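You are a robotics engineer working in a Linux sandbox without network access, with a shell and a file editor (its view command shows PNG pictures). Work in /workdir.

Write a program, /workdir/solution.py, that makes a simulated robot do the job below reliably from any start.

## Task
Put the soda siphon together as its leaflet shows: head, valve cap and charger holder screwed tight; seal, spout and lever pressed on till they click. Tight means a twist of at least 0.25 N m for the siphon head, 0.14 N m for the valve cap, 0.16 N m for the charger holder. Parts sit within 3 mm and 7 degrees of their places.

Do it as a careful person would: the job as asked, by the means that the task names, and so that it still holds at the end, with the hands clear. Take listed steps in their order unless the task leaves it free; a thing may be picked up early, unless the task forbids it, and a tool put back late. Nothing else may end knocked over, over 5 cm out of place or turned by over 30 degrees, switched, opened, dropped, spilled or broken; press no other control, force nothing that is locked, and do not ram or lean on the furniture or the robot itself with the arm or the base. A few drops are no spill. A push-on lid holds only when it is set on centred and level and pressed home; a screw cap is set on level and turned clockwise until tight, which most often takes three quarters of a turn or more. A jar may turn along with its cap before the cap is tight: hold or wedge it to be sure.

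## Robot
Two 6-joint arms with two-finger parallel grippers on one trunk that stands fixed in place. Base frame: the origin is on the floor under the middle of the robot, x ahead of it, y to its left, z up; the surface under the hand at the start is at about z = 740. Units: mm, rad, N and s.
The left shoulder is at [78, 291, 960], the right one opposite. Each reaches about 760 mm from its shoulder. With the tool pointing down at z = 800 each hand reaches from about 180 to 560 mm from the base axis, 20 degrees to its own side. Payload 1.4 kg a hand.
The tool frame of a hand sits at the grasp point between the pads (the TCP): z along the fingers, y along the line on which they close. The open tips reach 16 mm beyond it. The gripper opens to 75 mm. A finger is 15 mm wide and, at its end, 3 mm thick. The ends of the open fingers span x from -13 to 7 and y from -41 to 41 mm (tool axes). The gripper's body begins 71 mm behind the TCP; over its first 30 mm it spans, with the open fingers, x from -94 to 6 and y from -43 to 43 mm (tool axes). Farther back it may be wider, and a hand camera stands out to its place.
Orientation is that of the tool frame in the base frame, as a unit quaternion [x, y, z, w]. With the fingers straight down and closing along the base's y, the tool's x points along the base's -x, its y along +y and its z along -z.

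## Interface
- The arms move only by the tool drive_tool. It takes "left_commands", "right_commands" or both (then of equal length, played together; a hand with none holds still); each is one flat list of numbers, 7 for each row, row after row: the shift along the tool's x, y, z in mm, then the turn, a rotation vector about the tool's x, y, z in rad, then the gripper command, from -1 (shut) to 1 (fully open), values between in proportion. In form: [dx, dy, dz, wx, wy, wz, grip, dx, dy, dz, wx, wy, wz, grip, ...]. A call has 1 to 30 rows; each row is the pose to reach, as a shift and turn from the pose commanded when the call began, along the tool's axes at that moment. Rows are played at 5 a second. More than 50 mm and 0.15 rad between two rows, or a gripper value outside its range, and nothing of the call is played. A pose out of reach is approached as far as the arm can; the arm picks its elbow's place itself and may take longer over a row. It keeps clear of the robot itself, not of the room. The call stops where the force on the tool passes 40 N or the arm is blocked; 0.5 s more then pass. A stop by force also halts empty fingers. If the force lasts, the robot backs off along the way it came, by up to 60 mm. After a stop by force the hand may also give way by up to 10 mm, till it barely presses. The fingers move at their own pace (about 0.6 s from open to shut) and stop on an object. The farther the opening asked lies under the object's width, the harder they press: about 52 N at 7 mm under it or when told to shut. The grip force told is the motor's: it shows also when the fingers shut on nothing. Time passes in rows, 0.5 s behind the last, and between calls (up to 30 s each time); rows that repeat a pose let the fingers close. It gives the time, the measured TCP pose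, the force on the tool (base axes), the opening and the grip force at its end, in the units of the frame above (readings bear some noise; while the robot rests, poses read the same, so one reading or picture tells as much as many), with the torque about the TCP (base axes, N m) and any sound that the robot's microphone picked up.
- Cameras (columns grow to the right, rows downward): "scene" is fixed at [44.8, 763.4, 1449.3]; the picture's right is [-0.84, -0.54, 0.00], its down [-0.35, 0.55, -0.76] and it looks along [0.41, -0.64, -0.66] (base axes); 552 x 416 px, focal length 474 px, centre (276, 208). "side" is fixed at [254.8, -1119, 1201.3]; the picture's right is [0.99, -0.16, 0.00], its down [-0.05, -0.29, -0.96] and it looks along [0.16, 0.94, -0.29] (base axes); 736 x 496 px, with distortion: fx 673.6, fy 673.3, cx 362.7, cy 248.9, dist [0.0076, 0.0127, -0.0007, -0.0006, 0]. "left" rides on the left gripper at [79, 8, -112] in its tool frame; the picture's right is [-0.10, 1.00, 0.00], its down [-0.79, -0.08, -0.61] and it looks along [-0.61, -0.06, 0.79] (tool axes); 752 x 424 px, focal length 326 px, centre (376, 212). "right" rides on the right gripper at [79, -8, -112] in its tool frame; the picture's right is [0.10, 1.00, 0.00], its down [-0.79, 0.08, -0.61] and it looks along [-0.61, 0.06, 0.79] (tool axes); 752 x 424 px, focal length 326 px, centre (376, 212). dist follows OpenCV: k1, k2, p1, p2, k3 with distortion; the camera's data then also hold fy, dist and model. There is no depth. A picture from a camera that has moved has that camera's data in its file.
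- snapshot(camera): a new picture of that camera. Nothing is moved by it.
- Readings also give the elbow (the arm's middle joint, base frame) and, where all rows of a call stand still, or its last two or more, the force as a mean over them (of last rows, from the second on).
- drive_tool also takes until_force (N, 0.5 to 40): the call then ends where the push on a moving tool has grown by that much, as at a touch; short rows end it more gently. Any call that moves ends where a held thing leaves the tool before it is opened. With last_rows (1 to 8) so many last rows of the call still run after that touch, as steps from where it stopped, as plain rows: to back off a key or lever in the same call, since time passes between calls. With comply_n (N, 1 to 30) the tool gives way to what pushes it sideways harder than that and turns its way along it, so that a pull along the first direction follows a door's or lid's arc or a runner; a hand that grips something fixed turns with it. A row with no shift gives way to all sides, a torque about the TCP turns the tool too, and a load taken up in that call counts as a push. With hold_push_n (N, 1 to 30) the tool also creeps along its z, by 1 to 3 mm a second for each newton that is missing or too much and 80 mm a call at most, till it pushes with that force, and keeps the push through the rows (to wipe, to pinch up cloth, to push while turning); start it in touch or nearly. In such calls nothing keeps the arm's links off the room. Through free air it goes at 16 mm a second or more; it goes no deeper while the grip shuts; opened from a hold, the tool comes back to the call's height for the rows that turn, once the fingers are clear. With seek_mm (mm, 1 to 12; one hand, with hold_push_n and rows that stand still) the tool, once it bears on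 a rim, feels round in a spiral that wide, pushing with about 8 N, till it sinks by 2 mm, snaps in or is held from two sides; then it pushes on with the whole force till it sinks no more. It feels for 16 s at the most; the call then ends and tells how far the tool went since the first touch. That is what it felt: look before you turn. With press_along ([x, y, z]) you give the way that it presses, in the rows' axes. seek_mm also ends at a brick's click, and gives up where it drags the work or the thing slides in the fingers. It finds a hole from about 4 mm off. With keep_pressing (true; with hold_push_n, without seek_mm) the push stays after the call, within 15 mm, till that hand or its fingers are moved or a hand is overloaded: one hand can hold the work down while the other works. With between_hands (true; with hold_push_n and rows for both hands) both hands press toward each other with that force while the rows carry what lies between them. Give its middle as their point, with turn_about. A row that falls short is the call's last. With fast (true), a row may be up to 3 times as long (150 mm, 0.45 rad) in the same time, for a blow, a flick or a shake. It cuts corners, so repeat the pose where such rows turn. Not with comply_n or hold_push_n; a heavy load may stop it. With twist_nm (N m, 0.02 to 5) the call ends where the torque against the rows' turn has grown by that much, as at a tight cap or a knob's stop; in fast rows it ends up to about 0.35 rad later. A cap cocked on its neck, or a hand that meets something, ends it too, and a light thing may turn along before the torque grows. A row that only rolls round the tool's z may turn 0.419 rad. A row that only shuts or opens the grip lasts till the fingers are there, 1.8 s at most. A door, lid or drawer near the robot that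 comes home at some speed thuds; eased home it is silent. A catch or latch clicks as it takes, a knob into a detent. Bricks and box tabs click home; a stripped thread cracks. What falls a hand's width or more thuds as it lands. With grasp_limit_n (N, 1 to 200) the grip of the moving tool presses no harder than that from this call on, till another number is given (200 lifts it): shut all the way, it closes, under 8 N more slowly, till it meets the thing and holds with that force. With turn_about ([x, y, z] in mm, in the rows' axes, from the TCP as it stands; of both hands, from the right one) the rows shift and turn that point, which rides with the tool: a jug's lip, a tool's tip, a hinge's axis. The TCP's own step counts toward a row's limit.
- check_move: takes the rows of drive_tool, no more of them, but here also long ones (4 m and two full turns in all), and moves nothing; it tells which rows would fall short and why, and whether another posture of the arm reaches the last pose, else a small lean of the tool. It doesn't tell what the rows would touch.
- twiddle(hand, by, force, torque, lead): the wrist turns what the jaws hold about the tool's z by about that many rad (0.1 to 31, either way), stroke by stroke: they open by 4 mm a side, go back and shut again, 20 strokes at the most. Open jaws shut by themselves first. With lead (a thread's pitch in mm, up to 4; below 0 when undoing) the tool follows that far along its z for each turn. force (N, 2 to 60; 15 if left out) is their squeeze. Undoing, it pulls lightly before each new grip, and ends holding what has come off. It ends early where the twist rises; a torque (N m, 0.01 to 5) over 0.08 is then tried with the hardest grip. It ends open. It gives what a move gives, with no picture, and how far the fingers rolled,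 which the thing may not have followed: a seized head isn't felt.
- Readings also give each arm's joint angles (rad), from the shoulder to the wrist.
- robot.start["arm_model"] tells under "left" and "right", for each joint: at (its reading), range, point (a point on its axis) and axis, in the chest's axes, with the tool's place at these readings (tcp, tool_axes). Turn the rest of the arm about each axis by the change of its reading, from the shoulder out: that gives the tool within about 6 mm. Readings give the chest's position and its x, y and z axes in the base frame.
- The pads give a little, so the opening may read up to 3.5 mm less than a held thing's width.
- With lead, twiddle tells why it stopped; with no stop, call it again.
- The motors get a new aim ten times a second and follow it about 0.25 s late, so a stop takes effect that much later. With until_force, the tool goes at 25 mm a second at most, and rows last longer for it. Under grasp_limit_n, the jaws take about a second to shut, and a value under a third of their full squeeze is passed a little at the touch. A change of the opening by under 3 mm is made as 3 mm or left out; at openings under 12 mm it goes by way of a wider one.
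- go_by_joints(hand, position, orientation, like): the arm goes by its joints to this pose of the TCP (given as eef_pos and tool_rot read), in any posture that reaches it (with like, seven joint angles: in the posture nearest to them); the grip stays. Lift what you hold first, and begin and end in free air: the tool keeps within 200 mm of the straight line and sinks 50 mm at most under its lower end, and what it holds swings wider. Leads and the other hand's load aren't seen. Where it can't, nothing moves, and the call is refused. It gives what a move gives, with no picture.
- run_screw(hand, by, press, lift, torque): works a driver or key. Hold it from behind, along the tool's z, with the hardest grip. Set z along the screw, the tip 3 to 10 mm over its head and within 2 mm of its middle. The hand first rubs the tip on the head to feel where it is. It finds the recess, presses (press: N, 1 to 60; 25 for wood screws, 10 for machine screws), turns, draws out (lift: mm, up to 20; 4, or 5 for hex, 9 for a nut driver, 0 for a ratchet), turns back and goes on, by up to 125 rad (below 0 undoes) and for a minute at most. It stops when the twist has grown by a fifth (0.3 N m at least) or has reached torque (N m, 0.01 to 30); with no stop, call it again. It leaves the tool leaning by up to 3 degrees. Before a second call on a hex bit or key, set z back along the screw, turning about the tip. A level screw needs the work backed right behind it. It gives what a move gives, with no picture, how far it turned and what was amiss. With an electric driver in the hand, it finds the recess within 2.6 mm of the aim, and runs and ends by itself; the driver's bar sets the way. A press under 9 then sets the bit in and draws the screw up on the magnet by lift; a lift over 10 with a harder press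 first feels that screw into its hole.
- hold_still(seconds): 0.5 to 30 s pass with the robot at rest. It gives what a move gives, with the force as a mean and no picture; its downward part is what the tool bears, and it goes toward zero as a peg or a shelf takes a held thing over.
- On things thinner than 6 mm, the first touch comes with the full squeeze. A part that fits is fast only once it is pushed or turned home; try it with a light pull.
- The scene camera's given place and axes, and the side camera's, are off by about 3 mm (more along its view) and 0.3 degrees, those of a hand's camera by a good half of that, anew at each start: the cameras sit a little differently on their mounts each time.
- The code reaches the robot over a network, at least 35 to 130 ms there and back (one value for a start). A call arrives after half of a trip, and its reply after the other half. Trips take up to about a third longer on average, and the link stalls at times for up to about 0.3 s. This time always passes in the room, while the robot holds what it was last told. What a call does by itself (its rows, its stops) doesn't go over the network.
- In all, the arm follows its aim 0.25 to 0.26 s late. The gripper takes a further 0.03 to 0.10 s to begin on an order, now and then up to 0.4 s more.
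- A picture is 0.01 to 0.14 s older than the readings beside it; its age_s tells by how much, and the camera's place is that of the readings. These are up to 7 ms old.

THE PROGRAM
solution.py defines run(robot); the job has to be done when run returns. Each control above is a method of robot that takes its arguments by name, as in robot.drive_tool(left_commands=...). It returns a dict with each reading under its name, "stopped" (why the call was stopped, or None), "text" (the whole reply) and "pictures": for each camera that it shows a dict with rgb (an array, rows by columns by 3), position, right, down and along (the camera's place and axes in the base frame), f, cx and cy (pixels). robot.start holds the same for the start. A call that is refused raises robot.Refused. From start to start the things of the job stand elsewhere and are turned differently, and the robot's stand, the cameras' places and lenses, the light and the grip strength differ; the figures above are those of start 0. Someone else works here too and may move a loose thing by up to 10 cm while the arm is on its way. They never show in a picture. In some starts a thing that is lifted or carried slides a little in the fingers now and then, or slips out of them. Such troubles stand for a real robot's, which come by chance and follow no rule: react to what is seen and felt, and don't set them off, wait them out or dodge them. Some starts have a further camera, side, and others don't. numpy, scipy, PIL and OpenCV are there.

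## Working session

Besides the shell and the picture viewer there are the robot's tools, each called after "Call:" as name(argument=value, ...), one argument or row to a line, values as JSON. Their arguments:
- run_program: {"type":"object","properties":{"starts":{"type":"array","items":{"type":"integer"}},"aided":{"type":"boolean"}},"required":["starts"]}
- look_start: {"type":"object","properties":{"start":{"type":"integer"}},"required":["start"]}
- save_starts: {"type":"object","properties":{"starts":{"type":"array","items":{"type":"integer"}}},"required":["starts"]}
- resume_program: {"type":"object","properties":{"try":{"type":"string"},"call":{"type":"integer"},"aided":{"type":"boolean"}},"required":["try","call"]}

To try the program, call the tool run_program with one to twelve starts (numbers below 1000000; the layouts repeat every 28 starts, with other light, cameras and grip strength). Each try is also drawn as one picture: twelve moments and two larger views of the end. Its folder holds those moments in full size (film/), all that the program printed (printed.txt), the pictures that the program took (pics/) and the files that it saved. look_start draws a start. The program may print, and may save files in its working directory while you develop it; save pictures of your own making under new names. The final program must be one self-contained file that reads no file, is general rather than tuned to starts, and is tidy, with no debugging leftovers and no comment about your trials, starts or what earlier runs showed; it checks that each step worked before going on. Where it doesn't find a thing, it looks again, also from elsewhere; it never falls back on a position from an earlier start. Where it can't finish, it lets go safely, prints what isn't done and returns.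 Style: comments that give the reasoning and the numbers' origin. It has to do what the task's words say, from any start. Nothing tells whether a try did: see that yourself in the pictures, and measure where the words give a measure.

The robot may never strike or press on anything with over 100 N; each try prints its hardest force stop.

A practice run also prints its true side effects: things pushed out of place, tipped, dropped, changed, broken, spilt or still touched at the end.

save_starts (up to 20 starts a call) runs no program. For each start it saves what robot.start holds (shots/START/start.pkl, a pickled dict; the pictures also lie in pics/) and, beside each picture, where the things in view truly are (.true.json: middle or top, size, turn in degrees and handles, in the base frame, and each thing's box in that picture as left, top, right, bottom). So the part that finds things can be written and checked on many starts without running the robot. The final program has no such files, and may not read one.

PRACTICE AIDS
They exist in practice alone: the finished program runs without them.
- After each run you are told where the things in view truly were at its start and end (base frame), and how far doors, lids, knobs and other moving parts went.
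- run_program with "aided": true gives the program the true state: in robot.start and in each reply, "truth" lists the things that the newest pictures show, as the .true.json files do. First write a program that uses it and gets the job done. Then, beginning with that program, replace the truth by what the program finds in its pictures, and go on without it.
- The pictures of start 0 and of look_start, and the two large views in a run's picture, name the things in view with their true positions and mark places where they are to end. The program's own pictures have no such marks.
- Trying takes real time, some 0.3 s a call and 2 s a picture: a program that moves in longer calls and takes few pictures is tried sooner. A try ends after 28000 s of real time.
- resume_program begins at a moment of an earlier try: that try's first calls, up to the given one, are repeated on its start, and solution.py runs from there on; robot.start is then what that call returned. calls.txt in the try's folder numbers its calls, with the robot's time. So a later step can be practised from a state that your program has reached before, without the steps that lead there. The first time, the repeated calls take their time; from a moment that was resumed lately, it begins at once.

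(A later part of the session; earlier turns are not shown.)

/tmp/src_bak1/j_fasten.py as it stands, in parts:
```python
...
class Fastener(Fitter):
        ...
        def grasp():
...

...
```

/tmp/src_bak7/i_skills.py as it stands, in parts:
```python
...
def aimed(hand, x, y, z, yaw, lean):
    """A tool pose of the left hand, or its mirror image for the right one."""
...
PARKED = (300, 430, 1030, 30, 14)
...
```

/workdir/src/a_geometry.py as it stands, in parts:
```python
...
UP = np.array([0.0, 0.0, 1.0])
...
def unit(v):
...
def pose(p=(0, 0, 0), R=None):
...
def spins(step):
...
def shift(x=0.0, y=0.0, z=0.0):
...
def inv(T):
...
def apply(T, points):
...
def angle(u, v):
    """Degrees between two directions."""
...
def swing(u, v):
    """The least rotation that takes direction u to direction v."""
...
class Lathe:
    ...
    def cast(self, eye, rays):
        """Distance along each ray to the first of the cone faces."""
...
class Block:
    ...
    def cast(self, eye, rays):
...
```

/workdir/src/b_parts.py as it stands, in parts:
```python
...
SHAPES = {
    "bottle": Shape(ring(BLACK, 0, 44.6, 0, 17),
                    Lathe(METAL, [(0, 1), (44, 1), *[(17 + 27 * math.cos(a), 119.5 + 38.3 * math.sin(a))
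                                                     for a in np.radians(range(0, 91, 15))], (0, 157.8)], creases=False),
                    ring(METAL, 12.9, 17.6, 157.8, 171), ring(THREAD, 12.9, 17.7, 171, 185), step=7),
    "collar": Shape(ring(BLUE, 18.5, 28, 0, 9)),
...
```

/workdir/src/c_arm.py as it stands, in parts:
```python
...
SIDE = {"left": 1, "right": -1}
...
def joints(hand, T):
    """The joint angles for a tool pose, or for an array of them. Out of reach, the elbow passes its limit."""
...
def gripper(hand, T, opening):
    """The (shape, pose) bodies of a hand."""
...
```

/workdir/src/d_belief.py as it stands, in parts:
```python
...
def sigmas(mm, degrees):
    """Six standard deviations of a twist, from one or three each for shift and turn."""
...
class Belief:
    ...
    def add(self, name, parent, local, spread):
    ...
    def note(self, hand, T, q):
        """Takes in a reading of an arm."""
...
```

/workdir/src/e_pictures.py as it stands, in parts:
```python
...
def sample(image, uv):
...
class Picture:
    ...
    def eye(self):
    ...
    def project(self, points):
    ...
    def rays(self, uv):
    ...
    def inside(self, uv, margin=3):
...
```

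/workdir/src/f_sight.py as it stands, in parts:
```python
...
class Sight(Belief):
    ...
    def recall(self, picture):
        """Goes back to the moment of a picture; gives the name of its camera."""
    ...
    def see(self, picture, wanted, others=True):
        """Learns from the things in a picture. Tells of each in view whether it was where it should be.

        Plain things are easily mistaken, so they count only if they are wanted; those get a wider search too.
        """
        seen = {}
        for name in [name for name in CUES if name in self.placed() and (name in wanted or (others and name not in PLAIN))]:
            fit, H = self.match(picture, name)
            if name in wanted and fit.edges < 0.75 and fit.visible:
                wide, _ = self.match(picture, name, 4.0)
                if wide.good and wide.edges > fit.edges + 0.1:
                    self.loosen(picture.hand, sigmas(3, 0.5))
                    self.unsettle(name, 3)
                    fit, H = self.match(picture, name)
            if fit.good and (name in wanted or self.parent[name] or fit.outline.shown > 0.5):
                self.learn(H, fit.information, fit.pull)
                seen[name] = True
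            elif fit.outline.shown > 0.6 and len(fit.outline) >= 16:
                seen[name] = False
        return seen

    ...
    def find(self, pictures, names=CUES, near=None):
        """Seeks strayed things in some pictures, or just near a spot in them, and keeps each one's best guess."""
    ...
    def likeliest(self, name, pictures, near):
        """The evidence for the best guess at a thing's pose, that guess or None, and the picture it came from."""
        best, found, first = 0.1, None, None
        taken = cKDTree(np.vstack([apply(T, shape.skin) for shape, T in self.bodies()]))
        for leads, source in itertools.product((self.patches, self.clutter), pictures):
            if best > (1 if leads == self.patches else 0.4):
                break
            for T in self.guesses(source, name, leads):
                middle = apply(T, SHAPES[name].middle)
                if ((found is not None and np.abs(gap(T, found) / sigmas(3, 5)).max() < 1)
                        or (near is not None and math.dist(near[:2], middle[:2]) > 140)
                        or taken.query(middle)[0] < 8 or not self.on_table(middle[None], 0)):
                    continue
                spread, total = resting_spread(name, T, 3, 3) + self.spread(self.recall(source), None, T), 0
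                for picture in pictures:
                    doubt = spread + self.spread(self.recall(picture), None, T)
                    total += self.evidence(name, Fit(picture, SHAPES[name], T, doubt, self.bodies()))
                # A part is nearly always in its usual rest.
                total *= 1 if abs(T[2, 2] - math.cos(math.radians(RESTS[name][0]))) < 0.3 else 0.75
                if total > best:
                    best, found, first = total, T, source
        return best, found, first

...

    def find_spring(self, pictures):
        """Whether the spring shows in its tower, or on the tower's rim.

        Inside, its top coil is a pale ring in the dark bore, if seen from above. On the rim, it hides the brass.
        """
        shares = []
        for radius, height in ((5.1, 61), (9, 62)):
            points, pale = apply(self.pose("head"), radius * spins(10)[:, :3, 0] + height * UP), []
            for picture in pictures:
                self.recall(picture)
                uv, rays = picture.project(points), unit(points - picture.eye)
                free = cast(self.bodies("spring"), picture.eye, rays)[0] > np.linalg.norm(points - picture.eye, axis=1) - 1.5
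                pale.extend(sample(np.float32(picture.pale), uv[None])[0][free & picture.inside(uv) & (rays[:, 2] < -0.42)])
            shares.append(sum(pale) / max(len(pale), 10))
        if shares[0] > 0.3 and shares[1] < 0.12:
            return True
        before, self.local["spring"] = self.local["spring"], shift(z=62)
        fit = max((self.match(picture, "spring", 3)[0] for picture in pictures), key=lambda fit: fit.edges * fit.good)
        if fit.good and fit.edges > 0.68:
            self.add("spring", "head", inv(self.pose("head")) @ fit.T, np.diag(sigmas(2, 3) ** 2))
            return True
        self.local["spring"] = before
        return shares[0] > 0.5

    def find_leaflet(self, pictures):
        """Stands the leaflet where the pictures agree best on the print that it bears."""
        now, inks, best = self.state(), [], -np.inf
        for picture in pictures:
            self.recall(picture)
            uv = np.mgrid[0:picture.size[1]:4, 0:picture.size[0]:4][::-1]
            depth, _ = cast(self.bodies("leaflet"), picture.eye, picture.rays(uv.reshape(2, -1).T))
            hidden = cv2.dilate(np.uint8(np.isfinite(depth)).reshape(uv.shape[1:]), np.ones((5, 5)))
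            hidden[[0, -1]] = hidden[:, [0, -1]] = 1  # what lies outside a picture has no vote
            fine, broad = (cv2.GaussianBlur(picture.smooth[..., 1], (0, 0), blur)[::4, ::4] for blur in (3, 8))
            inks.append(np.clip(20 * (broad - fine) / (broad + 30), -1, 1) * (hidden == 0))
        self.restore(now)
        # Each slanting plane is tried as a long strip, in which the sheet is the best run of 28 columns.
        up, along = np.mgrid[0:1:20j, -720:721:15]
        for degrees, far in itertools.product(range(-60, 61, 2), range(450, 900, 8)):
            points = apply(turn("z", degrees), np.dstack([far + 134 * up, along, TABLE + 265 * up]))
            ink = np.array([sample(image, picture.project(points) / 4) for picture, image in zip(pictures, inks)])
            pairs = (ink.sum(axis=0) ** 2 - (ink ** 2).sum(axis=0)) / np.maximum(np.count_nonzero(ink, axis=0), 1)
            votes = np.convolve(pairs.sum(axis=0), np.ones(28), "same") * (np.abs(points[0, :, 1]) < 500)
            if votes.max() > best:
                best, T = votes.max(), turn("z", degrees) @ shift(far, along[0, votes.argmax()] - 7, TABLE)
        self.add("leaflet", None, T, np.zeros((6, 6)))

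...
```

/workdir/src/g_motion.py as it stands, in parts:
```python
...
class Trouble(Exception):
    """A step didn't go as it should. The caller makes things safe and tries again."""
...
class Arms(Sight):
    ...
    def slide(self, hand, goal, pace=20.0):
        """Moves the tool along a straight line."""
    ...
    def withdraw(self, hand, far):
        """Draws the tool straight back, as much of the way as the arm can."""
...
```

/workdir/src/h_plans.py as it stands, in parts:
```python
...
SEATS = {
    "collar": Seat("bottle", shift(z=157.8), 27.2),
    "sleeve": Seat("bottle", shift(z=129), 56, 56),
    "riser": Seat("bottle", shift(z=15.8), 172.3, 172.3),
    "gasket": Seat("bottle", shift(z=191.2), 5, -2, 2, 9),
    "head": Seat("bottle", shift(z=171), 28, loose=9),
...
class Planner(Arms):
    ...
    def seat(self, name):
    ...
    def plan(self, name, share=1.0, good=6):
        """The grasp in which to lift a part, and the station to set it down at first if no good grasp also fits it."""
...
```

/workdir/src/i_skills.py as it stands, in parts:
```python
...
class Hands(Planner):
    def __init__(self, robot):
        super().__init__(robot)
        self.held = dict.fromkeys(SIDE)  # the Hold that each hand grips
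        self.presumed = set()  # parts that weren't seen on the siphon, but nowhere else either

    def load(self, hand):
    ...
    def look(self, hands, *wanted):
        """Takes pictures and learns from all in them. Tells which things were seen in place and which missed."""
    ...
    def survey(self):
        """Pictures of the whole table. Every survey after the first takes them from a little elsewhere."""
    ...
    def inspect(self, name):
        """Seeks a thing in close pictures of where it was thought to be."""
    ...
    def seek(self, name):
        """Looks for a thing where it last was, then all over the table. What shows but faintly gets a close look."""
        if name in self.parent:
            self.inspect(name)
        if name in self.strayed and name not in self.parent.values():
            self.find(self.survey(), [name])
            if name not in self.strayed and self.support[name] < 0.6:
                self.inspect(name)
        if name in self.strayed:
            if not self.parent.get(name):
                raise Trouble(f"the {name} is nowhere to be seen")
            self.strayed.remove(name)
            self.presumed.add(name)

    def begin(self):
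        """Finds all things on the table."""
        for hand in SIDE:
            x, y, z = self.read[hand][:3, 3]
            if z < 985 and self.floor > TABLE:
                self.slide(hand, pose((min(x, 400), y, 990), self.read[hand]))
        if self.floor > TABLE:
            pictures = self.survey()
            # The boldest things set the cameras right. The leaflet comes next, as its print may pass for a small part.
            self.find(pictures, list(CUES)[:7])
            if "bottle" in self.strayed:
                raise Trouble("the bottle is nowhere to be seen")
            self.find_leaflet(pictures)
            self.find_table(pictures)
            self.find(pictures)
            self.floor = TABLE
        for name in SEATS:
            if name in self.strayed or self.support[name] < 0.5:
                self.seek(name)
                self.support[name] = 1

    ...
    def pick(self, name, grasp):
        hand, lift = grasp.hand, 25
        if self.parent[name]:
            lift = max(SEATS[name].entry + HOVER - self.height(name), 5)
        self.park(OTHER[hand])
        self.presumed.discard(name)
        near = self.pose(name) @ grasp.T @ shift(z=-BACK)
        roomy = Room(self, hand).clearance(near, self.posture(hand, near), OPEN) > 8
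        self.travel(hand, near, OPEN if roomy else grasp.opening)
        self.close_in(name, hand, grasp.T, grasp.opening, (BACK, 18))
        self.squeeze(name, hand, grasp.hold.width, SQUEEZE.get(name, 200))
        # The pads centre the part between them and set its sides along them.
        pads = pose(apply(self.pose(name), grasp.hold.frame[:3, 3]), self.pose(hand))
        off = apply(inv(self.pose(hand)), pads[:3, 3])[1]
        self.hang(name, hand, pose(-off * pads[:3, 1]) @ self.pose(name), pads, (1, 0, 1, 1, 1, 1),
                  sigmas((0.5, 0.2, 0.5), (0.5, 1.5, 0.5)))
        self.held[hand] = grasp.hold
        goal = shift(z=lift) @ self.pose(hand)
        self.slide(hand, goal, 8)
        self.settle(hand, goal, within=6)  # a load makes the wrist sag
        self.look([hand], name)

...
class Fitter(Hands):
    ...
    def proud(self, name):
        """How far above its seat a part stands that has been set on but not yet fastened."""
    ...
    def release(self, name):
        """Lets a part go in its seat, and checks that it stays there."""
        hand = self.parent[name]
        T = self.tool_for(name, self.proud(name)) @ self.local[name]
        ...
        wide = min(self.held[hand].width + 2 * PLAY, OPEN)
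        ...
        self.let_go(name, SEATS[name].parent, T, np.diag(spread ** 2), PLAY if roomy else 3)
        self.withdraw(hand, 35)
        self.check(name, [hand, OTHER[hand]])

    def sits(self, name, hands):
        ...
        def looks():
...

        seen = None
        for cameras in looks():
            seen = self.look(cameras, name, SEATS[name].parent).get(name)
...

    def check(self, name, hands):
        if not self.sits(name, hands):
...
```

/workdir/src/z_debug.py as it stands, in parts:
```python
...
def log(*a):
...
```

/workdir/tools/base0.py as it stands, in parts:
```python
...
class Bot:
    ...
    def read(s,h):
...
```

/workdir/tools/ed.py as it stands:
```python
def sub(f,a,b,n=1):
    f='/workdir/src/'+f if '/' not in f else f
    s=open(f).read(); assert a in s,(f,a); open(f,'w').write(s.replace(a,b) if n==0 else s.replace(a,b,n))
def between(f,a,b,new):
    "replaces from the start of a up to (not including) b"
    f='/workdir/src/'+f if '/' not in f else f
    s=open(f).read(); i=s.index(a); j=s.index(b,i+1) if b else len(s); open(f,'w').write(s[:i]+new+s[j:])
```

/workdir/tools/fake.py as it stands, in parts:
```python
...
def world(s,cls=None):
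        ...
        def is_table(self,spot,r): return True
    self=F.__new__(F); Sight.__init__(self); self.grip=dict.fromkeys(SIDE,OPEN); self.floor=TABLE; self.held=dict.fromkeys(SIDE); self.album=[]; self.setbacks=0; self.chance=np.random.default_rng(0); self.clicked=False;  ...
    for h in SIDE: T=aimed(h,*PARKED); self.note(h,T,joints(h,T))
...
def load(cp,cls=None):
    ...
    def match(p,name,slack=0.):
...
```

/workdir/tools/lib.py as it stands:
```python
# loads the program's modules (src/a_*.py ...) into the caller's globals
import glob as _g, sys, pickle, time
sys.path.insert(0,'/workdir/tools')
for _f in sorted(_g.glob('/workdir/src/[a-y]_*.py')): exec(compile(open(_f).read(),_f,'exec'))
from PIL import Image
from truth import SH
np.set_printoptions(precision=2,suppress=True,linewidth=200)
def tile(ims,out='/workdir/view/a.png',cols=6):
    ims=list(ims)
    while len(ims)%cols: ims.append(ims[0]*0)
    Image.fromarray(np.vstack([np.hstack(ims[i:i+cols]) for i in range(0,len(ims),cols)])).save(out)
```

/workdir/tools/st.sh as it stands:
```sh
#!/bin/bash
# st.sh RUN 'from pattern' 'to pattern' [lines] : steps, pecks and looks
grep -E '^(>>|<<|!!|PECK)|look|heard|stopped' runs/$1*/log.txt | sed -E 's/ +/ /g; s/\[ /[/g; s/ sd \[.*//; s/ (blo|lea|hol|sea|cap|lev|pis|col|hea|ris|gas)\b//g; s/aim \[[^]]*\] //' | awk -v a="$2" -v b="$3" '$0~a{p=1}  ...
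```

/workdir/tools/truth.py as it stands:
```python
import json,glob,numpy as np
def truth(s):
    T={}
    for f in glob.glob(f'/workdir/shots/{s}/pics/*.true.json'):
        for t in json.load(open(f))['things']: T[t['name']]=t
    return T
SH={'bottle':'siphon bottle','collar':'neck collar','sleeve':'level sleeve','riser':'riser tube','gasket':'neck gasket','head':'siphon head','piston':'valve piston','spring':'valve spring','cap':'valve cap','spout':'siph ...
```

```bash
cd /workdir; export OPENBLAS_NUM_THREADS=1; for f in runs/04[2-7]_*/log.txt; do awk -v f=$f '/^>> (pick|set_down|carry|insert|screw|press)/{s=$0} /left the tool/{match($0,/-> \[[^]]*\]/); print substr(f,6,13), s, substr($0,RSTART,RLENGTH), $1}' $f; done | head -50; sed -n '/^COLOURS/,/^class Outline/p' src/e_pictures.py
```

```text
042_start2825 >> set_down head -> [468.3, 48.8, 871.2] #420
047_start2926 >> set_down bottle -> [450.1, 28.1, 996.2] #49
047_start2928 >> pick head -> [405.7, 174.2, 828.0] #353
COLOURS = {
    BLUE: ((208, 232), (0.38, 1), (0.2, 9)), RED: ((-10, 12), (0.45, 1), (0.35, 9)),
    ORANGE: ((14, 34), (0.48, 1), (0.38, 9)), BRASS: ((30, 70), (0.35, 1), (0.15, 1.25)),
    YELLOW: ((38, 62), (0.38, 1), (0.45, 9)), WOOD: ((26, 46), (0.28, 0.7), (0.4, 9)),
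    GREEN: ((120, 178), (0.22, 1), (0.12, 9)), BLACK: ((-60, 300), (0, 0.35), (0, 0.58)),
    SLATE: ((180, 240), (0.07, 0.4), (0.3, 1.15)),
}


def sample(image, uv):
    uv = uv.astype(np.float32)
    return cv2.remap(image, uv[..., 0], uv[..., 1], cv2.INTER_LINEAR, borderMode=cv2.BORDER_REPLICATE)


class Picture:
    def __init__(self, data, T):
        self.rgb, self.T = data["rgb"], T
        self.focus, self.centre = data["f"], np.array([data["cx"], data["cy"]]) - 0.5
        self.size = np.array(self.rgb.shape[1::-1])
        self.smooth = cv2.GaussianBlur(self.rgb.astype(np.float32), (0, 0), 0.6)
        # Edge strength (saturating) times the cosine and sine of twice the edge's direction: summed along
        # an outline it is high for the right edges and averages out in clutter. Hue counts more than brightness.
        grey = self.smooth.mean(axis=2, keepdims=True)
        mixed = grey + 2 * (self.smooth - grey)
        du, dv = cv2.Sobel(mixed, cv2.CV_32F, 1, 0) / 8, cv2.Sobel(mixed, cv2.CV_32F, 0, 1) / 8
        uu, vv, uv = (du * du).mean(axis=2), (dv * dv).mean(axis=2), (du * dv).mean(axis=2)
        weak = (0.025 * (cv2.blur(grey, (7, 7)) + 30)) ** 2
        self.directions = cv2.GaussianBlur(np.dstack([uu - vv, 2 * uv]) / (uu + vv + weak)[..., None], (0, 0), 0.8)
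        self.steep = uu + vv > weak
        self.colours, self.pale, self.bare = {}, None, None

    def balance(self, white):
        """Sorts the pixels by colour, given that of the table."""
        hsv = cv2.cvtColor(self.smooth / np.float32(white), cv2.COLOR_RGB2HSV)
        hsv[..., 0] = (hsv[..., 0] + 60) % 360 - 60
        # In a shadow wider than any part, brightness counts against that of the shaded table.
        hsv[..., 2] /= np.clip(cv2.morphologyEx(hsv[..., 2], cv2.MORPH_CLOSE, np.ones((91, 91))), 0.15, 1)
        for colour, ranges in COLOURS.items():
            self.colours[colour] = cv2.inRange(hsv, *np.array(ranges, float).T.copy()) // 255
        self.pale = (hsv[..., 1] < 0.22) & (hsv[..., 2] > 0.4)
        self.bare = self.pale & ~self.steep

    @property
    def eye(self):
        return self.T[:3, 3]

    def project(self, points):
        seen = (points - self.eye) @ self.T[:3, :3]
        return self.centre + self.focus * seen[..., :2] / np.maximum(seen[..., 2:], 1)

    def rays(self, uv):
        return unit(np.c_[(uv - self.centre) / self.focus, np.ones(len(uv))]) @ self.T[:3, :3].T

    def inside(self, uv, margin=3):
        return ((uv > margin) & (uv < self.size - 1 - margin)).all(axis=-1)

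    def on_plane(self, uv, height):
        """Where pixels meet a level plane; far away if they look above it."""
        rays = self.rays(uv)
        return self.eye + rays * (height - self.eye[2]) / np.minimum(rays[:, 2:], -1e-3)

    def motion(self, T, points):
        """How the pixels of a body's points move with a twist in its frame: points x 2 x 6."""
        to_eye = inv(self.T) @ T
        seen = apply(to_eye, points)
        along = (np.eye(3)[:2] - (seen[:, :2] / seen[:, 2:])[..., None] * UP) @ to_eye[:3, :3]
        along *= self.focus / seen[:, 2:, None]
        return np.concatenate([along, np.cross(points[:, None], along)], axis=2)

    def find_edges(self, uv, normals, reach):
        """For each point the way along its normal to the likeliest edge within reach, and a weight."""
        steps = np.arange(-reach - 1, reach + 1.01, 0.5)
        line = uv[:, None] + steps[:, None] * normals[:, None]
        profile = sum(sample(self.smooth, line + k * normals[:, None, ::-1] * (-1, 1)) for k in (-1, 0, 1)) / 3
        change = profile[:, 2:] - profile[:, :-2]
        strength = np.sqrt(change.mean(axis=2) ** 2 + 4 * change.var(axis=2)) / (profile.mean(axis=(1, 2))[:, None] + 30)
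        before, at, after, steps = strength[:, :-2], strength[:, 1:-1], strength[:, 2:], steps[2:-2]
        score = np.sqrt(at) * np.exp(-(steps / reach) ** 2) * ((at > before) & (at >= after))
        best = np.arange(len(uv)), score.argmax(axis=1)
        way = steps[best[1]] + 0.25 * (before - after)[best] / np.minimum((before - 2 * at + after)[best], -1e-6)
        weight = np.clip((at[best] - 0.012) / 0.04, 0, 1) * (score[best] > 0)
        return np.where(weight > 0, way, 0), weight


class Outline:
```

```bash
cd /workdir; export OPENBLAS_NUM_THREADS=1; cat > /tmp/spr.py <<'E'
exec(open('/workdir/tools/fake.py').read())
import glob,re
np.set_printoptions(precision=2,suppress=True,linewidth=200)
data=[]
for d in sorted(glob.glob('/workdir/runs/047_*')+glob.glob('/workdir/runs/046_start290[23]')):
    st=None
    for l in open(d+'/log.txt'):
        if l.startswith('>> sits piston') or l.startswith('>> screw head'): st=0
        if l.startswith('>> insert piston') or l.startswith('>> insert spring') or l.startswith('>> insert cap'): st=None
        if l.startswith('>> sits spring'): st=1
        if l.startswith('>> seek'): st=None
        m=re.match(r'  #(\d+) look',l)
        if m and st is not None:
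            n=int(m[1]); o=pickle.load(open(f'{d}/o{n:04d}.pkl','rb')); hand,T,P,G,seen=o[:5]
            if not seen.get('head'): continue
            e=apply(inv(P['head']),T[:3,3])-(0,0,62)
            if np.linalg.norm(e)>300 or abs(P['head'][2,3]-911)>3: continue
            pic=Picture(dict(rgb=np.array(Image.open(f'{d}/r{n:04d}.png').convert('RGB')),f=326.2,cx=376,cy=212),T)
            P=dict(P); P['piston']=P['head']@SEATS['piston'].T
            bodies=[(SHAPES[k],P[k]) for k in P if k!='spring']+[b for h in G for b in gripper(h,*G[h])]
            out=[]
            for radii in ((3.5,4.5,5.3),(8,9,10)):
                pts=apply(P['head'],np.vstack([r*spins(10)[:,:3,0]+(0,0,62 if r>7 else 61.3) for r in radii])); uv=pic.project(pts); far=np.linalg.norm(pts-pic.eye,axis=1)
                free=pic.inside(uv)
                for k in (-1,1): free&=cast(bodies,pic.eye,pic.rays(uv+k*unit(np.diff(pic.project(apply(P['head'],np.array([(0,0,62),(0,0,63.)]))),axis=0)[0][::-1]*(1,-1))))[0]>far-1.2
                out.append(sample(pic.smooth,uv[None])[0][free]/o[7])
            data.append((d[-4:],n,st,np.degrees(np.arcsin(unit(e)[2])),np.linalg.norm(e),*out))
pickle.dump(data,open('/tmp/spr.pkl','wb'))
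for r,n,st,el,far,a,b in sorted(data,key=lambda x:(x[2],x[3])):
    if len(a)>10 and len(b)>10 and (st or n%2): print(r,n,st,f'{el:.0f} {far:.0f}',len(a),'b/r %.2f rim %.2f'%(a[:,2].sum()/a[:,0].sum(),b[:,2].sum()/b[:,0].sum()),'b80 %.2f rim %.2f'%(np.percentile(a[:,2],80),np.median(b[:,2])),'hi %.2f'%np.mean(a[:,2]>.62*a[:,0]))
E
python /tmp/spr.py
```

```text
2923 653 0 23 188 71 b/r 0.23 rim 0.35 b80 0.10 rim 0.25 hi 0.00
2928 583 0 23 192 71 b/r 0.14 rim 0.26 b80 0.06 rim 0.15 hi 0.00
2928 581 0 23 192 71 b/r 0.14 rim 0.27 b80 0.06 rim 0.15 hi 0.00
2924 517 0 26 174 75 b/r 0.23 rim 0.37 b80 0.04 rim 0.17 hi 0.00
2902 563 0 33 138 82 b/r 0.31 rim 0.34 b80 0.01 rim 0.15 hi 0.39
2902 575 0 34 140 82 b/r 0.33 rim 0.34 b80 0.02 rim 0.14 hi 0.29
2902 587 0 34 138 82 b/r 0.33 rim 0.34 b80 0.01 rim 0.15 hi 0.37
2903 499 0 34 176 81 b/r 0.09 rim 0.23 b80 0.01 rim 0.08 hi 0.00
2928 593 0 35 189 82 b/r 0.14 rim 0.33 b80 0.05 rim 0.24 hi 0.00
2902 647 0 35 189 82 b/r 0.15 rim 0.24 b80 0.03 rim 0.14 hi 0.00
2926 551 0 36 190 82 b/r 0.05 rim 0.14 b80 0.01 rim 0.05 hi 0.00
2933 589 0 36 174 82 b/r 0.14 rim 0.30 b80 0.02 rim 0.21 hi 0.00
2925 539 0 36 188 81 b/r 0.10 rim 0.24 b80 0.02 rim 0.14 hi 0.00
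2933 505 0 38 135 84 b/r 0.13 rim 0.16 b80 0.01 rim 0.06 hi 0.00
2926 481 0 39 137 82 b/r 0.19 rim 0.09 b80 0.01 rim 0.03 hi 0.00
2923 575 0 39 136 83 b/r 0.12 rim 0.09 b80 0.01 rim 0.02 hi 0.00
2933 493 0 39 135 83 b/r 0.12 rim 0.17 b80 0.01 rim 0.07 hi 0.00
2926 471 0 39 136 83 b/r 0.15 rim 0.10 b80 0.01 rim 0.03 hi 0.01
2926 491 0 39 136 82 b/r 0.20 rim 0.14 b80 0.01 rim 0.04 hi 0.00
2923 549 0 39 135 82 b/r 0.11 rim 0.09 b80 0.01 rim 0.03 hi 0.07
2933 519 0 39 137 82 b/r 0.12 rim 0.16 b80 0.01 rim 0.07 hi 0.00
2924 457 0 39 135 82 b/r 0.23 rim 0.43 b80 0.01 rim 0.24 hi 0.00
2923 559 0 39 136 82 b/r 0.16 rim 0.10 b80 0.01 rim 0.02 hi 0.15
2927 481 0 40 141 83 b/r 0.20 rim 0.15 b80 0.01 rim 0.04 hi 0.00
2927 495 0 40 140 82 b/r 0.11 rim 0.29 b80 0.01 rim 0.10 hi 0.00
2933 527 0 40 136 83 b/r 0.21 rim 0.40 b80 0.01 rim 0.45 hi 0.00
2924 437 0 40 135 82 b/r 0.15 rim 0.41 b80 0.00 rim 0.26 hi 0.00
2924 447 0 40 135 82 b/r 0.31 rim 0.43 b80 0.01 rim 0.26 hi 0.00
2927 507 0 40 141 82 b/r 0.15 rim 0.29 b80 0.02 rim 0.10 hi 0.00
2903 435 0 43 136 82 b/r 0.13 rim 0.10 b80 0.01 rim 0.02 hi 0.09
2932 399 0 43 138 82 b/r 0.09 rim 0.14 b80 0.01 rim 0.04 hi 0.00
2932 409 0 44 137 82 b/r 0.26 rim 0.08 b80 0.01 rim 0.01 hi 0.01
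2928 495 0 44 135 81 b/r 0.25 rim 0.33 b80 0.01 rim 0.08 hi 0.04
2929 551 0 44 136 81 b/r 0.32 rim 0.04 b80 0.01 rim 0.00 hi 0.30
2929 507 0 44 136 83 b/r 0.49 rim 0.10 b80 0.01 rim 0.01 hi 0.37
2903 425 0 44 137 82 b/r 0.16 rim 0.11 b80 0.01 rim 0.03 hi 0.15
2932 419 0 44 138 82 b/r 0.23 rim 0.08 b80 0.01 rim 0.01 hi 0.00
2925 465 0 44 135 82 b/r 0.22 rim 0.27 b80 0.02 rim 0.07 hi 0.07
2929 517 0 44 136 83 b/r 0.48 rim 0.09 b80 0.01 rim 0.01 hi 0.49
2928 505 0 44 138 82 b/r 0.11 rim 0.15 b80 0.01 rim 0.06 hi 0.00
2925 477 0 45 136 82 b/r 0.24 rim 0.27 b80 0.01 rim 0.06 hi 0.07
2926 511 0 45 155 82 b/r 0.28 rim 0.09 b80 0.01 rim 0.02 hi 0.26
2925 453 0 45 135 83 b/r 0.20 rim 0.28 b80 0.01 rim 0.07 hi 0.06
2929 615 0 45 177 81 b/r 0.06 rim 0.13 b80 0.01 rim 0.06 hi 0.00
2929 529 0 45 137 83 b/r 0.47 rim 0.12 b80 0.01 rim 0.02 hi 0.23
2934 503 0 45 139 82 b/r 0.24 rim 0.39 b80 0.02 rim 0.41 hi 0.00
2903 409 0 45 137 82 b/r 0.20 rim 0.10 b80 0.01 rim 0.02 hi 0.05
2934 581 0 45 177 81 b/r 0.03 rim 0.17 b80 0.01 rim 0.12 hi 0.00
2934 513 0 45 138 82 b/r 0.14 rim 0.40 b80 0.01 rim 0.45 hi 0.00
2934 491 0 45 140 82 b/r 0.15 rim 0.39 b80 0.01 rim 0.43 hi 0.00
2932 481 0 45 176 81 b/r 0.06 rim 0.29 b80 0.02 rim 0.14 hi 0.00
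2928 515 0 46 138 83 b/r 0.12 rim 0.16 b80 0.02 rim 0.07 hi 0.00
2927 573 0 46 180 81 b/r 0.06 rim 0.15 b80 0.02 rim 0.11 hi 0.00
2932 435 0 48 156 82 b/r 0.14 rim 0.14 b80 0.01 rim 0.04 hi 0.00
2929 571 0 49 156 81 b/r 0.19 rim 0.05 b80 0.01 rim 0.01 hi 0.26
2903 455 0 49 156 82 b/r 0.11 rim 0.06 b80 0.00 rim 0.01 hi 0.00
2925 495 0 49 156 81 b/r 0.19 rim 0.13 b80 0.01 rim 0.04 hi 0.09
2928 533 0 50 155 82 b/r 0.24 rim 0.33 b80 0.02 rim 0.08 hi 0.00
2927 643 1 6 178 16 b/r 0.51 rim 0.42 b80 0.40 rim 0.33 hi 0.00
2932 526 1 9 177 29 b/r 0.86 rim 0.45 b80 0.98 rim 0.24 hi 0.83
2923 727 1 16 194 56 b/r 0.83 rim 0.31 b80 0.87 rim 0.13 hi 0.71
2933 635 1 16 193 58 b/r 0.85 rim 0.27 b80 0.83 rim 0.13 hi 0.79
2925 587 1 16 192 58 b/r 0.79 rim 0.32 b80 0.72 rim 0.15 hi 0.71
2926 601 1 16 169 60 b/r 0.28 rim 0.19 b80 0.09 rim 0.06 hi 0.00
2926 599 1 16 170 60 b/r 0.31 rim 0.20 b80 0.09 rim 0.07 hi 0.00
2902 691 1 16 193 60 b/r 0.63 rim 0.22 b80 0.43 rim 0.09 hi 0.45
2934 633 1 17 193 60 b/r 0.80 rim 0.36 b80 0.86 rim 0.23 hi 0.50
2903 549 1 17 193 64 b/r 0.68 rim 0.27 b80 0.38 rim 0.12 hi 0.58
2924 577 1 18 192 64 b/r 0.80 rim 0.41 b80 0.70 rim 0.21 hi 0.62
2903 548 1 25 178 71 b/r 0.91 rim 0.29 b80 0.47 rim 0.09 hi 0.85
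2927 621 1 25 180 72 b/r 0.59 rim 0.22 b80 0.22 rim 0.07 hi 0.54
2927 623 1 25 179 72 b/r 0.66 rim 0.25 b80 0.28 rim 0.09 hi 0.58
2926 611 1 26 153 77 b/r 0.52 rim 0.10 b80 0.18 rim 0.03 hi 0.30
2926 600 1 26 196 75 b/r 0.52 rim 0.15 b80 0.25 rim 0.06 hi 0.28
2926 602 1 26 196 75 b/r 0.54 rim 0.16 b80 0.28 rim 0.06 hi 0.31
2929 674 1 26 195 74 b/r 0.75 rim 0.19 b80 0.44 rim 0.07 hi 0.65
2932 527 1 27 195 77 b/r 0.82 rim 0.25 b80 0.43 rim 0.10 hi 0.74
2927 631 1 28 159 82 b/r 0.69 rim 0.35 b80 0.25 rim 0.13 hi 0.56
2927 637 1 28 156 82 b/r 0.16 rim 0.34 b80 0.10 rim 0.12 hi 0.00
2933 634 1 35 177 81 b/r 0.97 rim 0.26 b80 0.85 rim 0.14 hi 1.00
2927 629 1 38 161 82 b/r 0.45 rim 0.07 b80 0.15 rim 0.03 hi 0.22
2927 624 1 39 198 81 b/r 0.81 rim 0.35 b80 0.37 rim 0.21 hi 0.72
2927 622 1 39 198 81 b/r 0.82 rim 0.35 b80 0.38 rim 0.22 hi 0.70
2926 608 1 40 159 82 b/r 0.62 rim 0.07 b80 0.30 rim 0.03 hi 0.52
2927 635 1 41 163 82 b/r 0.52 rim 0.08 b80 0.23 rim 0.03 hi 0.29
2934 632 1 41 181 81 b/r 0.89 rim 0.18 b80 0.79 rim 0.10 hi 0.93
2924 576 1 43 177 81 b/r 0.86 rim 0.25 b80 0.91 rim 0.15 hi 0.84
2923 726 1 44 173 82 b/r 0.84 rim 0.12 b80 0.62 rim 0.06 hi 0.74
2925 586 1 46 177 81 b/r 0.93 rim 0.18 b80 0.65 rim 0.08 hi 0.93
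2929 673 1 46 177 81 b/r 0.99 rim 0.14 b80 1.22 rim 0.09 hi 0.96
2902 690 1 49 182 81 b/r 0.83 rim 0.24 b80 0.48 rim 0.13 hi 0.72
```

```bash
cd /workdir; python - <<'E'
import pickle,numpy as np
np.set_printoptions(precision=2,suppress=True,linewidth=200)
D=[d for d in pickle.load(open('/tmp/spr.pkl','rb')) if d[3]>24 and len(d[5])>20]
for lo,ra in ((.06,.4),(.08,.4),(.08,.45),(.1,.5),(.06,.45)):
    f=lambda a:np.mean((a[:,2]>lo)&(a[:,2]>ra*a[:,0]))
    print(lo,ra,'neg top',np.sort([f(d[5]) for d in D if not d[2]])[-4:],'pos low',np.sort([f(d[5]) for d in D if d[2]])[:5],'rim top',np.sort([f(d[6]) for d in D if d[2]])[-5:])
f=lambda a:np.mean((a[:,2]>.1)&(a[:,2]>.7*a[:,0])); print(np.sort([f(d[6]) for d in D])[-12:], len(D))
E
```

```text
0.06 0.4 neg top [0.02 0.03 0.04 0.51] pos low [0.   0.49 0.56 0.61 0.63] rim top [0.14 0.14 0.18 0.22 0.23]
0.08 0.4 neg top [0.02 0.03 0.04 0.51] pos low [0.   0.43 0.55 0.6  0.61] rim top [0.14 0.14 0.18 0.22 0.23]
0.08 0.45 neg top [0.   0.   0.02 0.48] pos low [0.   0.39 0.49 0.55 0.55] rim top [0.02 0.02 0.04 0.11 0.21]
0.1 0.5 neg top [0.   0.   0.   0.46] pos low [0.   0.34 0.41 0.45 0.49] rim top [0.   0.   0.   0.04 0.18]
0.06 0.45 neg top [0.   0.   0.02 0.48] pos low [0.   0.45 0.51 0.55 0.56] rim top [0.02 0.02 0.04 0.11 0.21]
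[0.   0.   0.   0.   0.   0.   0.   0.   0.12 0.47 0.83 0.84] 135
```

```bash
cd /workdir; export OPENBLAS_NUM_THREADS=1; python - <<'E'
exec(open('/workdir/tools/ed.py').read())
sub('e_pictures.py','self.colours, self.pale, self.bare = {}, None, None','self.colours, self.white, self.pale, self.bare = {}, None, None, None')
sub('e_pictures.py','''        hsv = cv2.cvtColor(self.smooth / np.float32(white), cv2.COLOR_RGB2HSV)''','''        self.white = np.float32(white)
        hsv = cv2.cvtColor(self.smooth / self.white, cv2.COLOR_RGB2HSV)''')
between('f_sight.py','    def find_spring','    def find_leaflet','''    def find_spring(self, pictures):
        """Whether the spring shows in its tower, or on the tower's rim.

        Seen from above, the empty bore and the rim are black or brassy, with next to no blue in them. The coils
        are grey, and fill 40 % or more of the bore.
        """
        shares = []
        for radii, height in (((3.5, 4.5, 5.3), 61.3), ((8, 9, 10), 62)):
            points, grey = apply(self.pose("head"), np.vstack([r * spins(10)[:, :3, 0] for r in radii]) + height * UP), []
            for picture in pictures:
                self.recall(picture)
                uv, rays = picture.project(points), unit(points - picture.eye)
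                free = cast(self.bodies("spring"), picture.eye, rays)[0] > np.linalg.norm(points - picture.eye, axis=1) - 1.5
                red, _, blue = (sample(picture.smooth, uv[None])[0] / picture.white).T
                grey.extend(((blue > 0.08) & (blue > 0.45 * red))[free & picture.inside(uv) & (rays[:, 2] < -0.42)])
            shares.append(sum(grey) / max(len(grey), 30))
        self.add("spring", "head", shift(z=62), np.diag(sigmas(1, 1) ** 2))
        fit = max((self.match(picture, "spring", 3)[0] for picture in pictures), key=lambda fit: fit.edges * fit.good)
        on_rim = fit.good and fit.edges > 0.68 and not shares[0] > 0.25 > shares[1]
        self.local["spring"] = inv(self.pose("head")) @ fit.T if on_rim else shift(z=47.5)
        return on_rim or shares[0] > 0.25

''')
between('i_skills.py','        for picture in pictures:\n            for name, there','        return seen','''        # A fit of the spring in its tower would take the tower's edges for its own.
        sunk = {"spring"} & {name for name in on_head if self.height(name) < 9}
        for picture in pictures:
            for name, there in self.see(picture, set(wanted) - sunk).items():
                seen[name] = there or seen.get(name, False)
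        if sunk or ("spring" in on_head and not seen.get("spring")):
            seen["spring"] = self.find_spring(pictures)
''')
between('i_skills.py','        if name in self.parent:\n            self.inspect(name)','    def begin','''        parent, local = self.parent.get(name), self.local.get(name)
        if name in self.parent:
            self.inspect(name)
        if name in self.strayed and name not in self.parent.values():
            self.find(self.survey(), [name])
        if name not in self.strayed and name not in self.parent.values() and self.support[name] < 0.6:
            self.inspect(name)
        if name in self.strayed:
            if not parent:
                raise Trouble(f"the {name} is nowhere to be seen")
            self.add(name, parent, local, np.diag(sigmas(1, 2) ** 2))
            self.strayed.remove(name)
            self.presumed.add(name)

''')
between('i_skills.py','        seen = None\n        for cameras in looks():','    def check','''        shown = False
        for cameras in looks():
            seen = self.look(cameras, name, SEATS[name].parent).get(name)
            shown, off = seen or (shown and seen is None), inv(self.seat(name)) @ self.pose(name)
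            # A part on its way home is no worse off than one that has just been set on.
            if ((seen is not False or name in self.presumed) and np.abs(off[:2, 3]).max() < 2.7
                    and -2.7 < off[2, 3] < self.proud(name) + 2.7 and angle(off[:3, 2], UP) < SEATS[name].droop):
                self.seated.add(name)
                return True
        self.seated.discard(name)
        if not shown:
            self.strayed.add(name)
        return False

''')
E
grep -n "def pick" -A26 src/i_skills.py | head -5; tools/st.sh 047_start2927 '>> orient spring' '>> recover' 60 120 | tail -12; grep -n "hemmed\|def free_spots" src/*.py
```

```text
151:    def pick(self, name, grasp):
152-        hand, lift = grasp.hand, 25
153-        if self.parent[name]:
154-            lift = max(SEATS[name].entry + HOVER - self.height(name), 5)
155-        self.park(OTHER[hand])
!! pick the bottle isn't where it was
!! mount the bottle isn't where it was
>> back_off
>> orient spring
!! mount there is no way to take the spring
>> back_off
>> orient spring
!! mount there is no way to take the spring
>> back_off
>> orient spring
!! mount there is no way to take the spring
>> back_off
src/h_plans.py:260:    def free_spots(self, name):
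src/i_skills.py:214:    def hemmed(self, spot):
src/i_skills.py:227:        for spot in sorted(itertools.islice(self.free_spots("bottle"), 4), key=self.hemmed):
```

```bash
cd /workdir; export OPENBLAS_NUM_THREADS=1; grep -n "^def " src/a_geometry.py | tr '\n' ' '; python - <<'E'
exec(open('/workdir/tools/ed.py').read())
between('i_skills.py','        parent, local = self.parent.get(name)','    def begin','''        if name in self.parent:
            self.inspect(name)
        if name in self.strayed and name not in self.parent.values():
            self.find(self.survey(), [name])
            if name not in self.strayed and self.support[name] < 0.6:
                self.inspect(name)
        if name in self.strayed:
            if name not in self.set_on:
                raise Trouble(f"the {name} is nowhere to be seen")
            seat = SEATS[name]
            self.add(name, seat.parent, seat.T @ shift(z=seat.loose / 2), np.diag(sigmas((1, 1, 1 + seat.loose / 2), 2) ** 2))
            self.strayed.remove(name)
            self.presumed.add(name)

''')
sub('i_skills.py','''        self.presumed = set()  # parts that weren't seen on the siphon, but nowhere else either
''','''        self.set_on = set()  # parts that were last let go on their seats
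        self.presumed = set()  # those of them that weren't seen there, but nowhere else either
''')
sub('i_skills.py','''        hand, lift = grasp.hand, 25
        if self.parent[name]:
''','''        hand, lift, base = grasp.hand, 25, self.parent[name]
        if base:
''')
sub('i_skills.py','''        self.held[hand] = grasp.hold
        goal =''','''        self.held[hand] = grasp.hold
        self.set_on.discard(name)
        if base and angle((T := self.pose(name))[:3, 2], UP) < 20:  # it would jam if it were drawn out leaning
            self.slide(hand, pose(T[:3, 3], swing(T[:3, 2], UP) @ T[:3, :3]) @ inv(self.local[name]), 4)
        goal =''')
sub('i_skills.py','''        self.withdraw(hand, 35)
        self.check(name''','''        self.set_on.add(name)
        self.withdraw(hand, 35)
        self.check(name''')
sub('/workdir/tools/fake.py','self.presumed=set();','self.presumed=set(); self.set_on=set();')
E
ls runs/047_start2928/cp_*piston*; cat > /tmp/e10.py <<'E'
exec(open('/workdir/tools/fake.py').read())
np.set_printoptions(precision=2,suppress=True,linewidth=200)
w=load('047_start2928/*_insert_piston'); o=pickle.load(open('/workdir/runs/047_start2928/o0590.pkl','rb'))
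w.held=dict.fromkeys(SIDE); w.add('piston','head',inv(o[2]['head'])@o[2]['piston'],np.eye(6)*1e-4)
for h in SIDE: T=aimed(h,*PARKED); w.note(h,T,joints(h,T))
g,stop=w.plan('piston'); print(g,stop)
for run,cp,nss in (('047_start2926','*_insert_spring',((599,600),(601,602),(608,),(611,))),('047_start2927','*_insert_spring',((621,622),(629,),(631,)))):
    w=load(run+'/'+cp); w.held=dict.fromkeys(SIDE); w.add('spring','head',SEATS['spring'].T,np.eye(6)*1e-4)
    for ns in nss:
        pics=[picture(w,run,n) for n in ns]
        for p in pics: w.see(p,['head'])
        print(run,ns,w.find_spring(pics),w.local['spring'][:3,3])
E
python /tmp/e10.py
```

```text
22:def unit(v): 26:def rot(vector): 31:def rotvec(R): 35:def pose(p=(0, 0, 0), R=None): 43:def turn(axis, degrees): 53:def spins(step): 57:def shift(x=0.0, y=0.0, z=0.0): 61:def inv(T): 65:def apply(T, points): 69:def nudge(T, d): 74:def gap(A, B): 79:def adjoint(T): 88:def moved(T, twist): 93:def blend(A, B, share): 97:def angle(u, v): 102:def swing(u, v): 110:def heading(v): 114:def wrap(degrees): 225:def box(colour, x, y, z): 229:def ring(colour, inner, outer, low, high, at=(0, 0, 0)): 233:def thinned(points, step): 280:def cast(bodies, eye, rays): runs/047_start2928/cp_533_mount_piston.pkl
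runs/047_start2928/cp_558_insert_piston.pkl
runs/047_start2928/cp_686_mount_piston.pkl
Grasp(hand='right', T=array([[ 0.34,  0.94, -0.06,  0.41],
       [ 0.93, -0.34, -0.16,  1.11],
       [-0.17,  0.  , -0.98, 43.48],
       [ 0.  ,  0.  ,  0.  ,  1.  ]]), hold=Hold(frame=array([[ 1.,  0.,  0.,  0.],
       [ 0.,  1.,  0.,  0.],
       [ 0.,  0.,  1., 31.],
       [ 0.,  0.,  0.,  1.]]), width=4.8, round=True, cost=0.0), cost=np.float64(6.561072212272598)) None
047_start2926 (599, 600) True [ 0.   0.  47.5]
047_start2926 (601, 602) True [ 0.   0.  47.5]
047_start2926 (608,) True [ 0.   0.  47.5]
047_start2926 (611,) True [ 0.   0.  47.5]
047_start2927 (621, 622) True [ 0.   0.  47.5]
047_start2927 (629,) True [ 0.   0.  47.5]
047_start2927 (631,) True [ 0.   0.  47.5]
```

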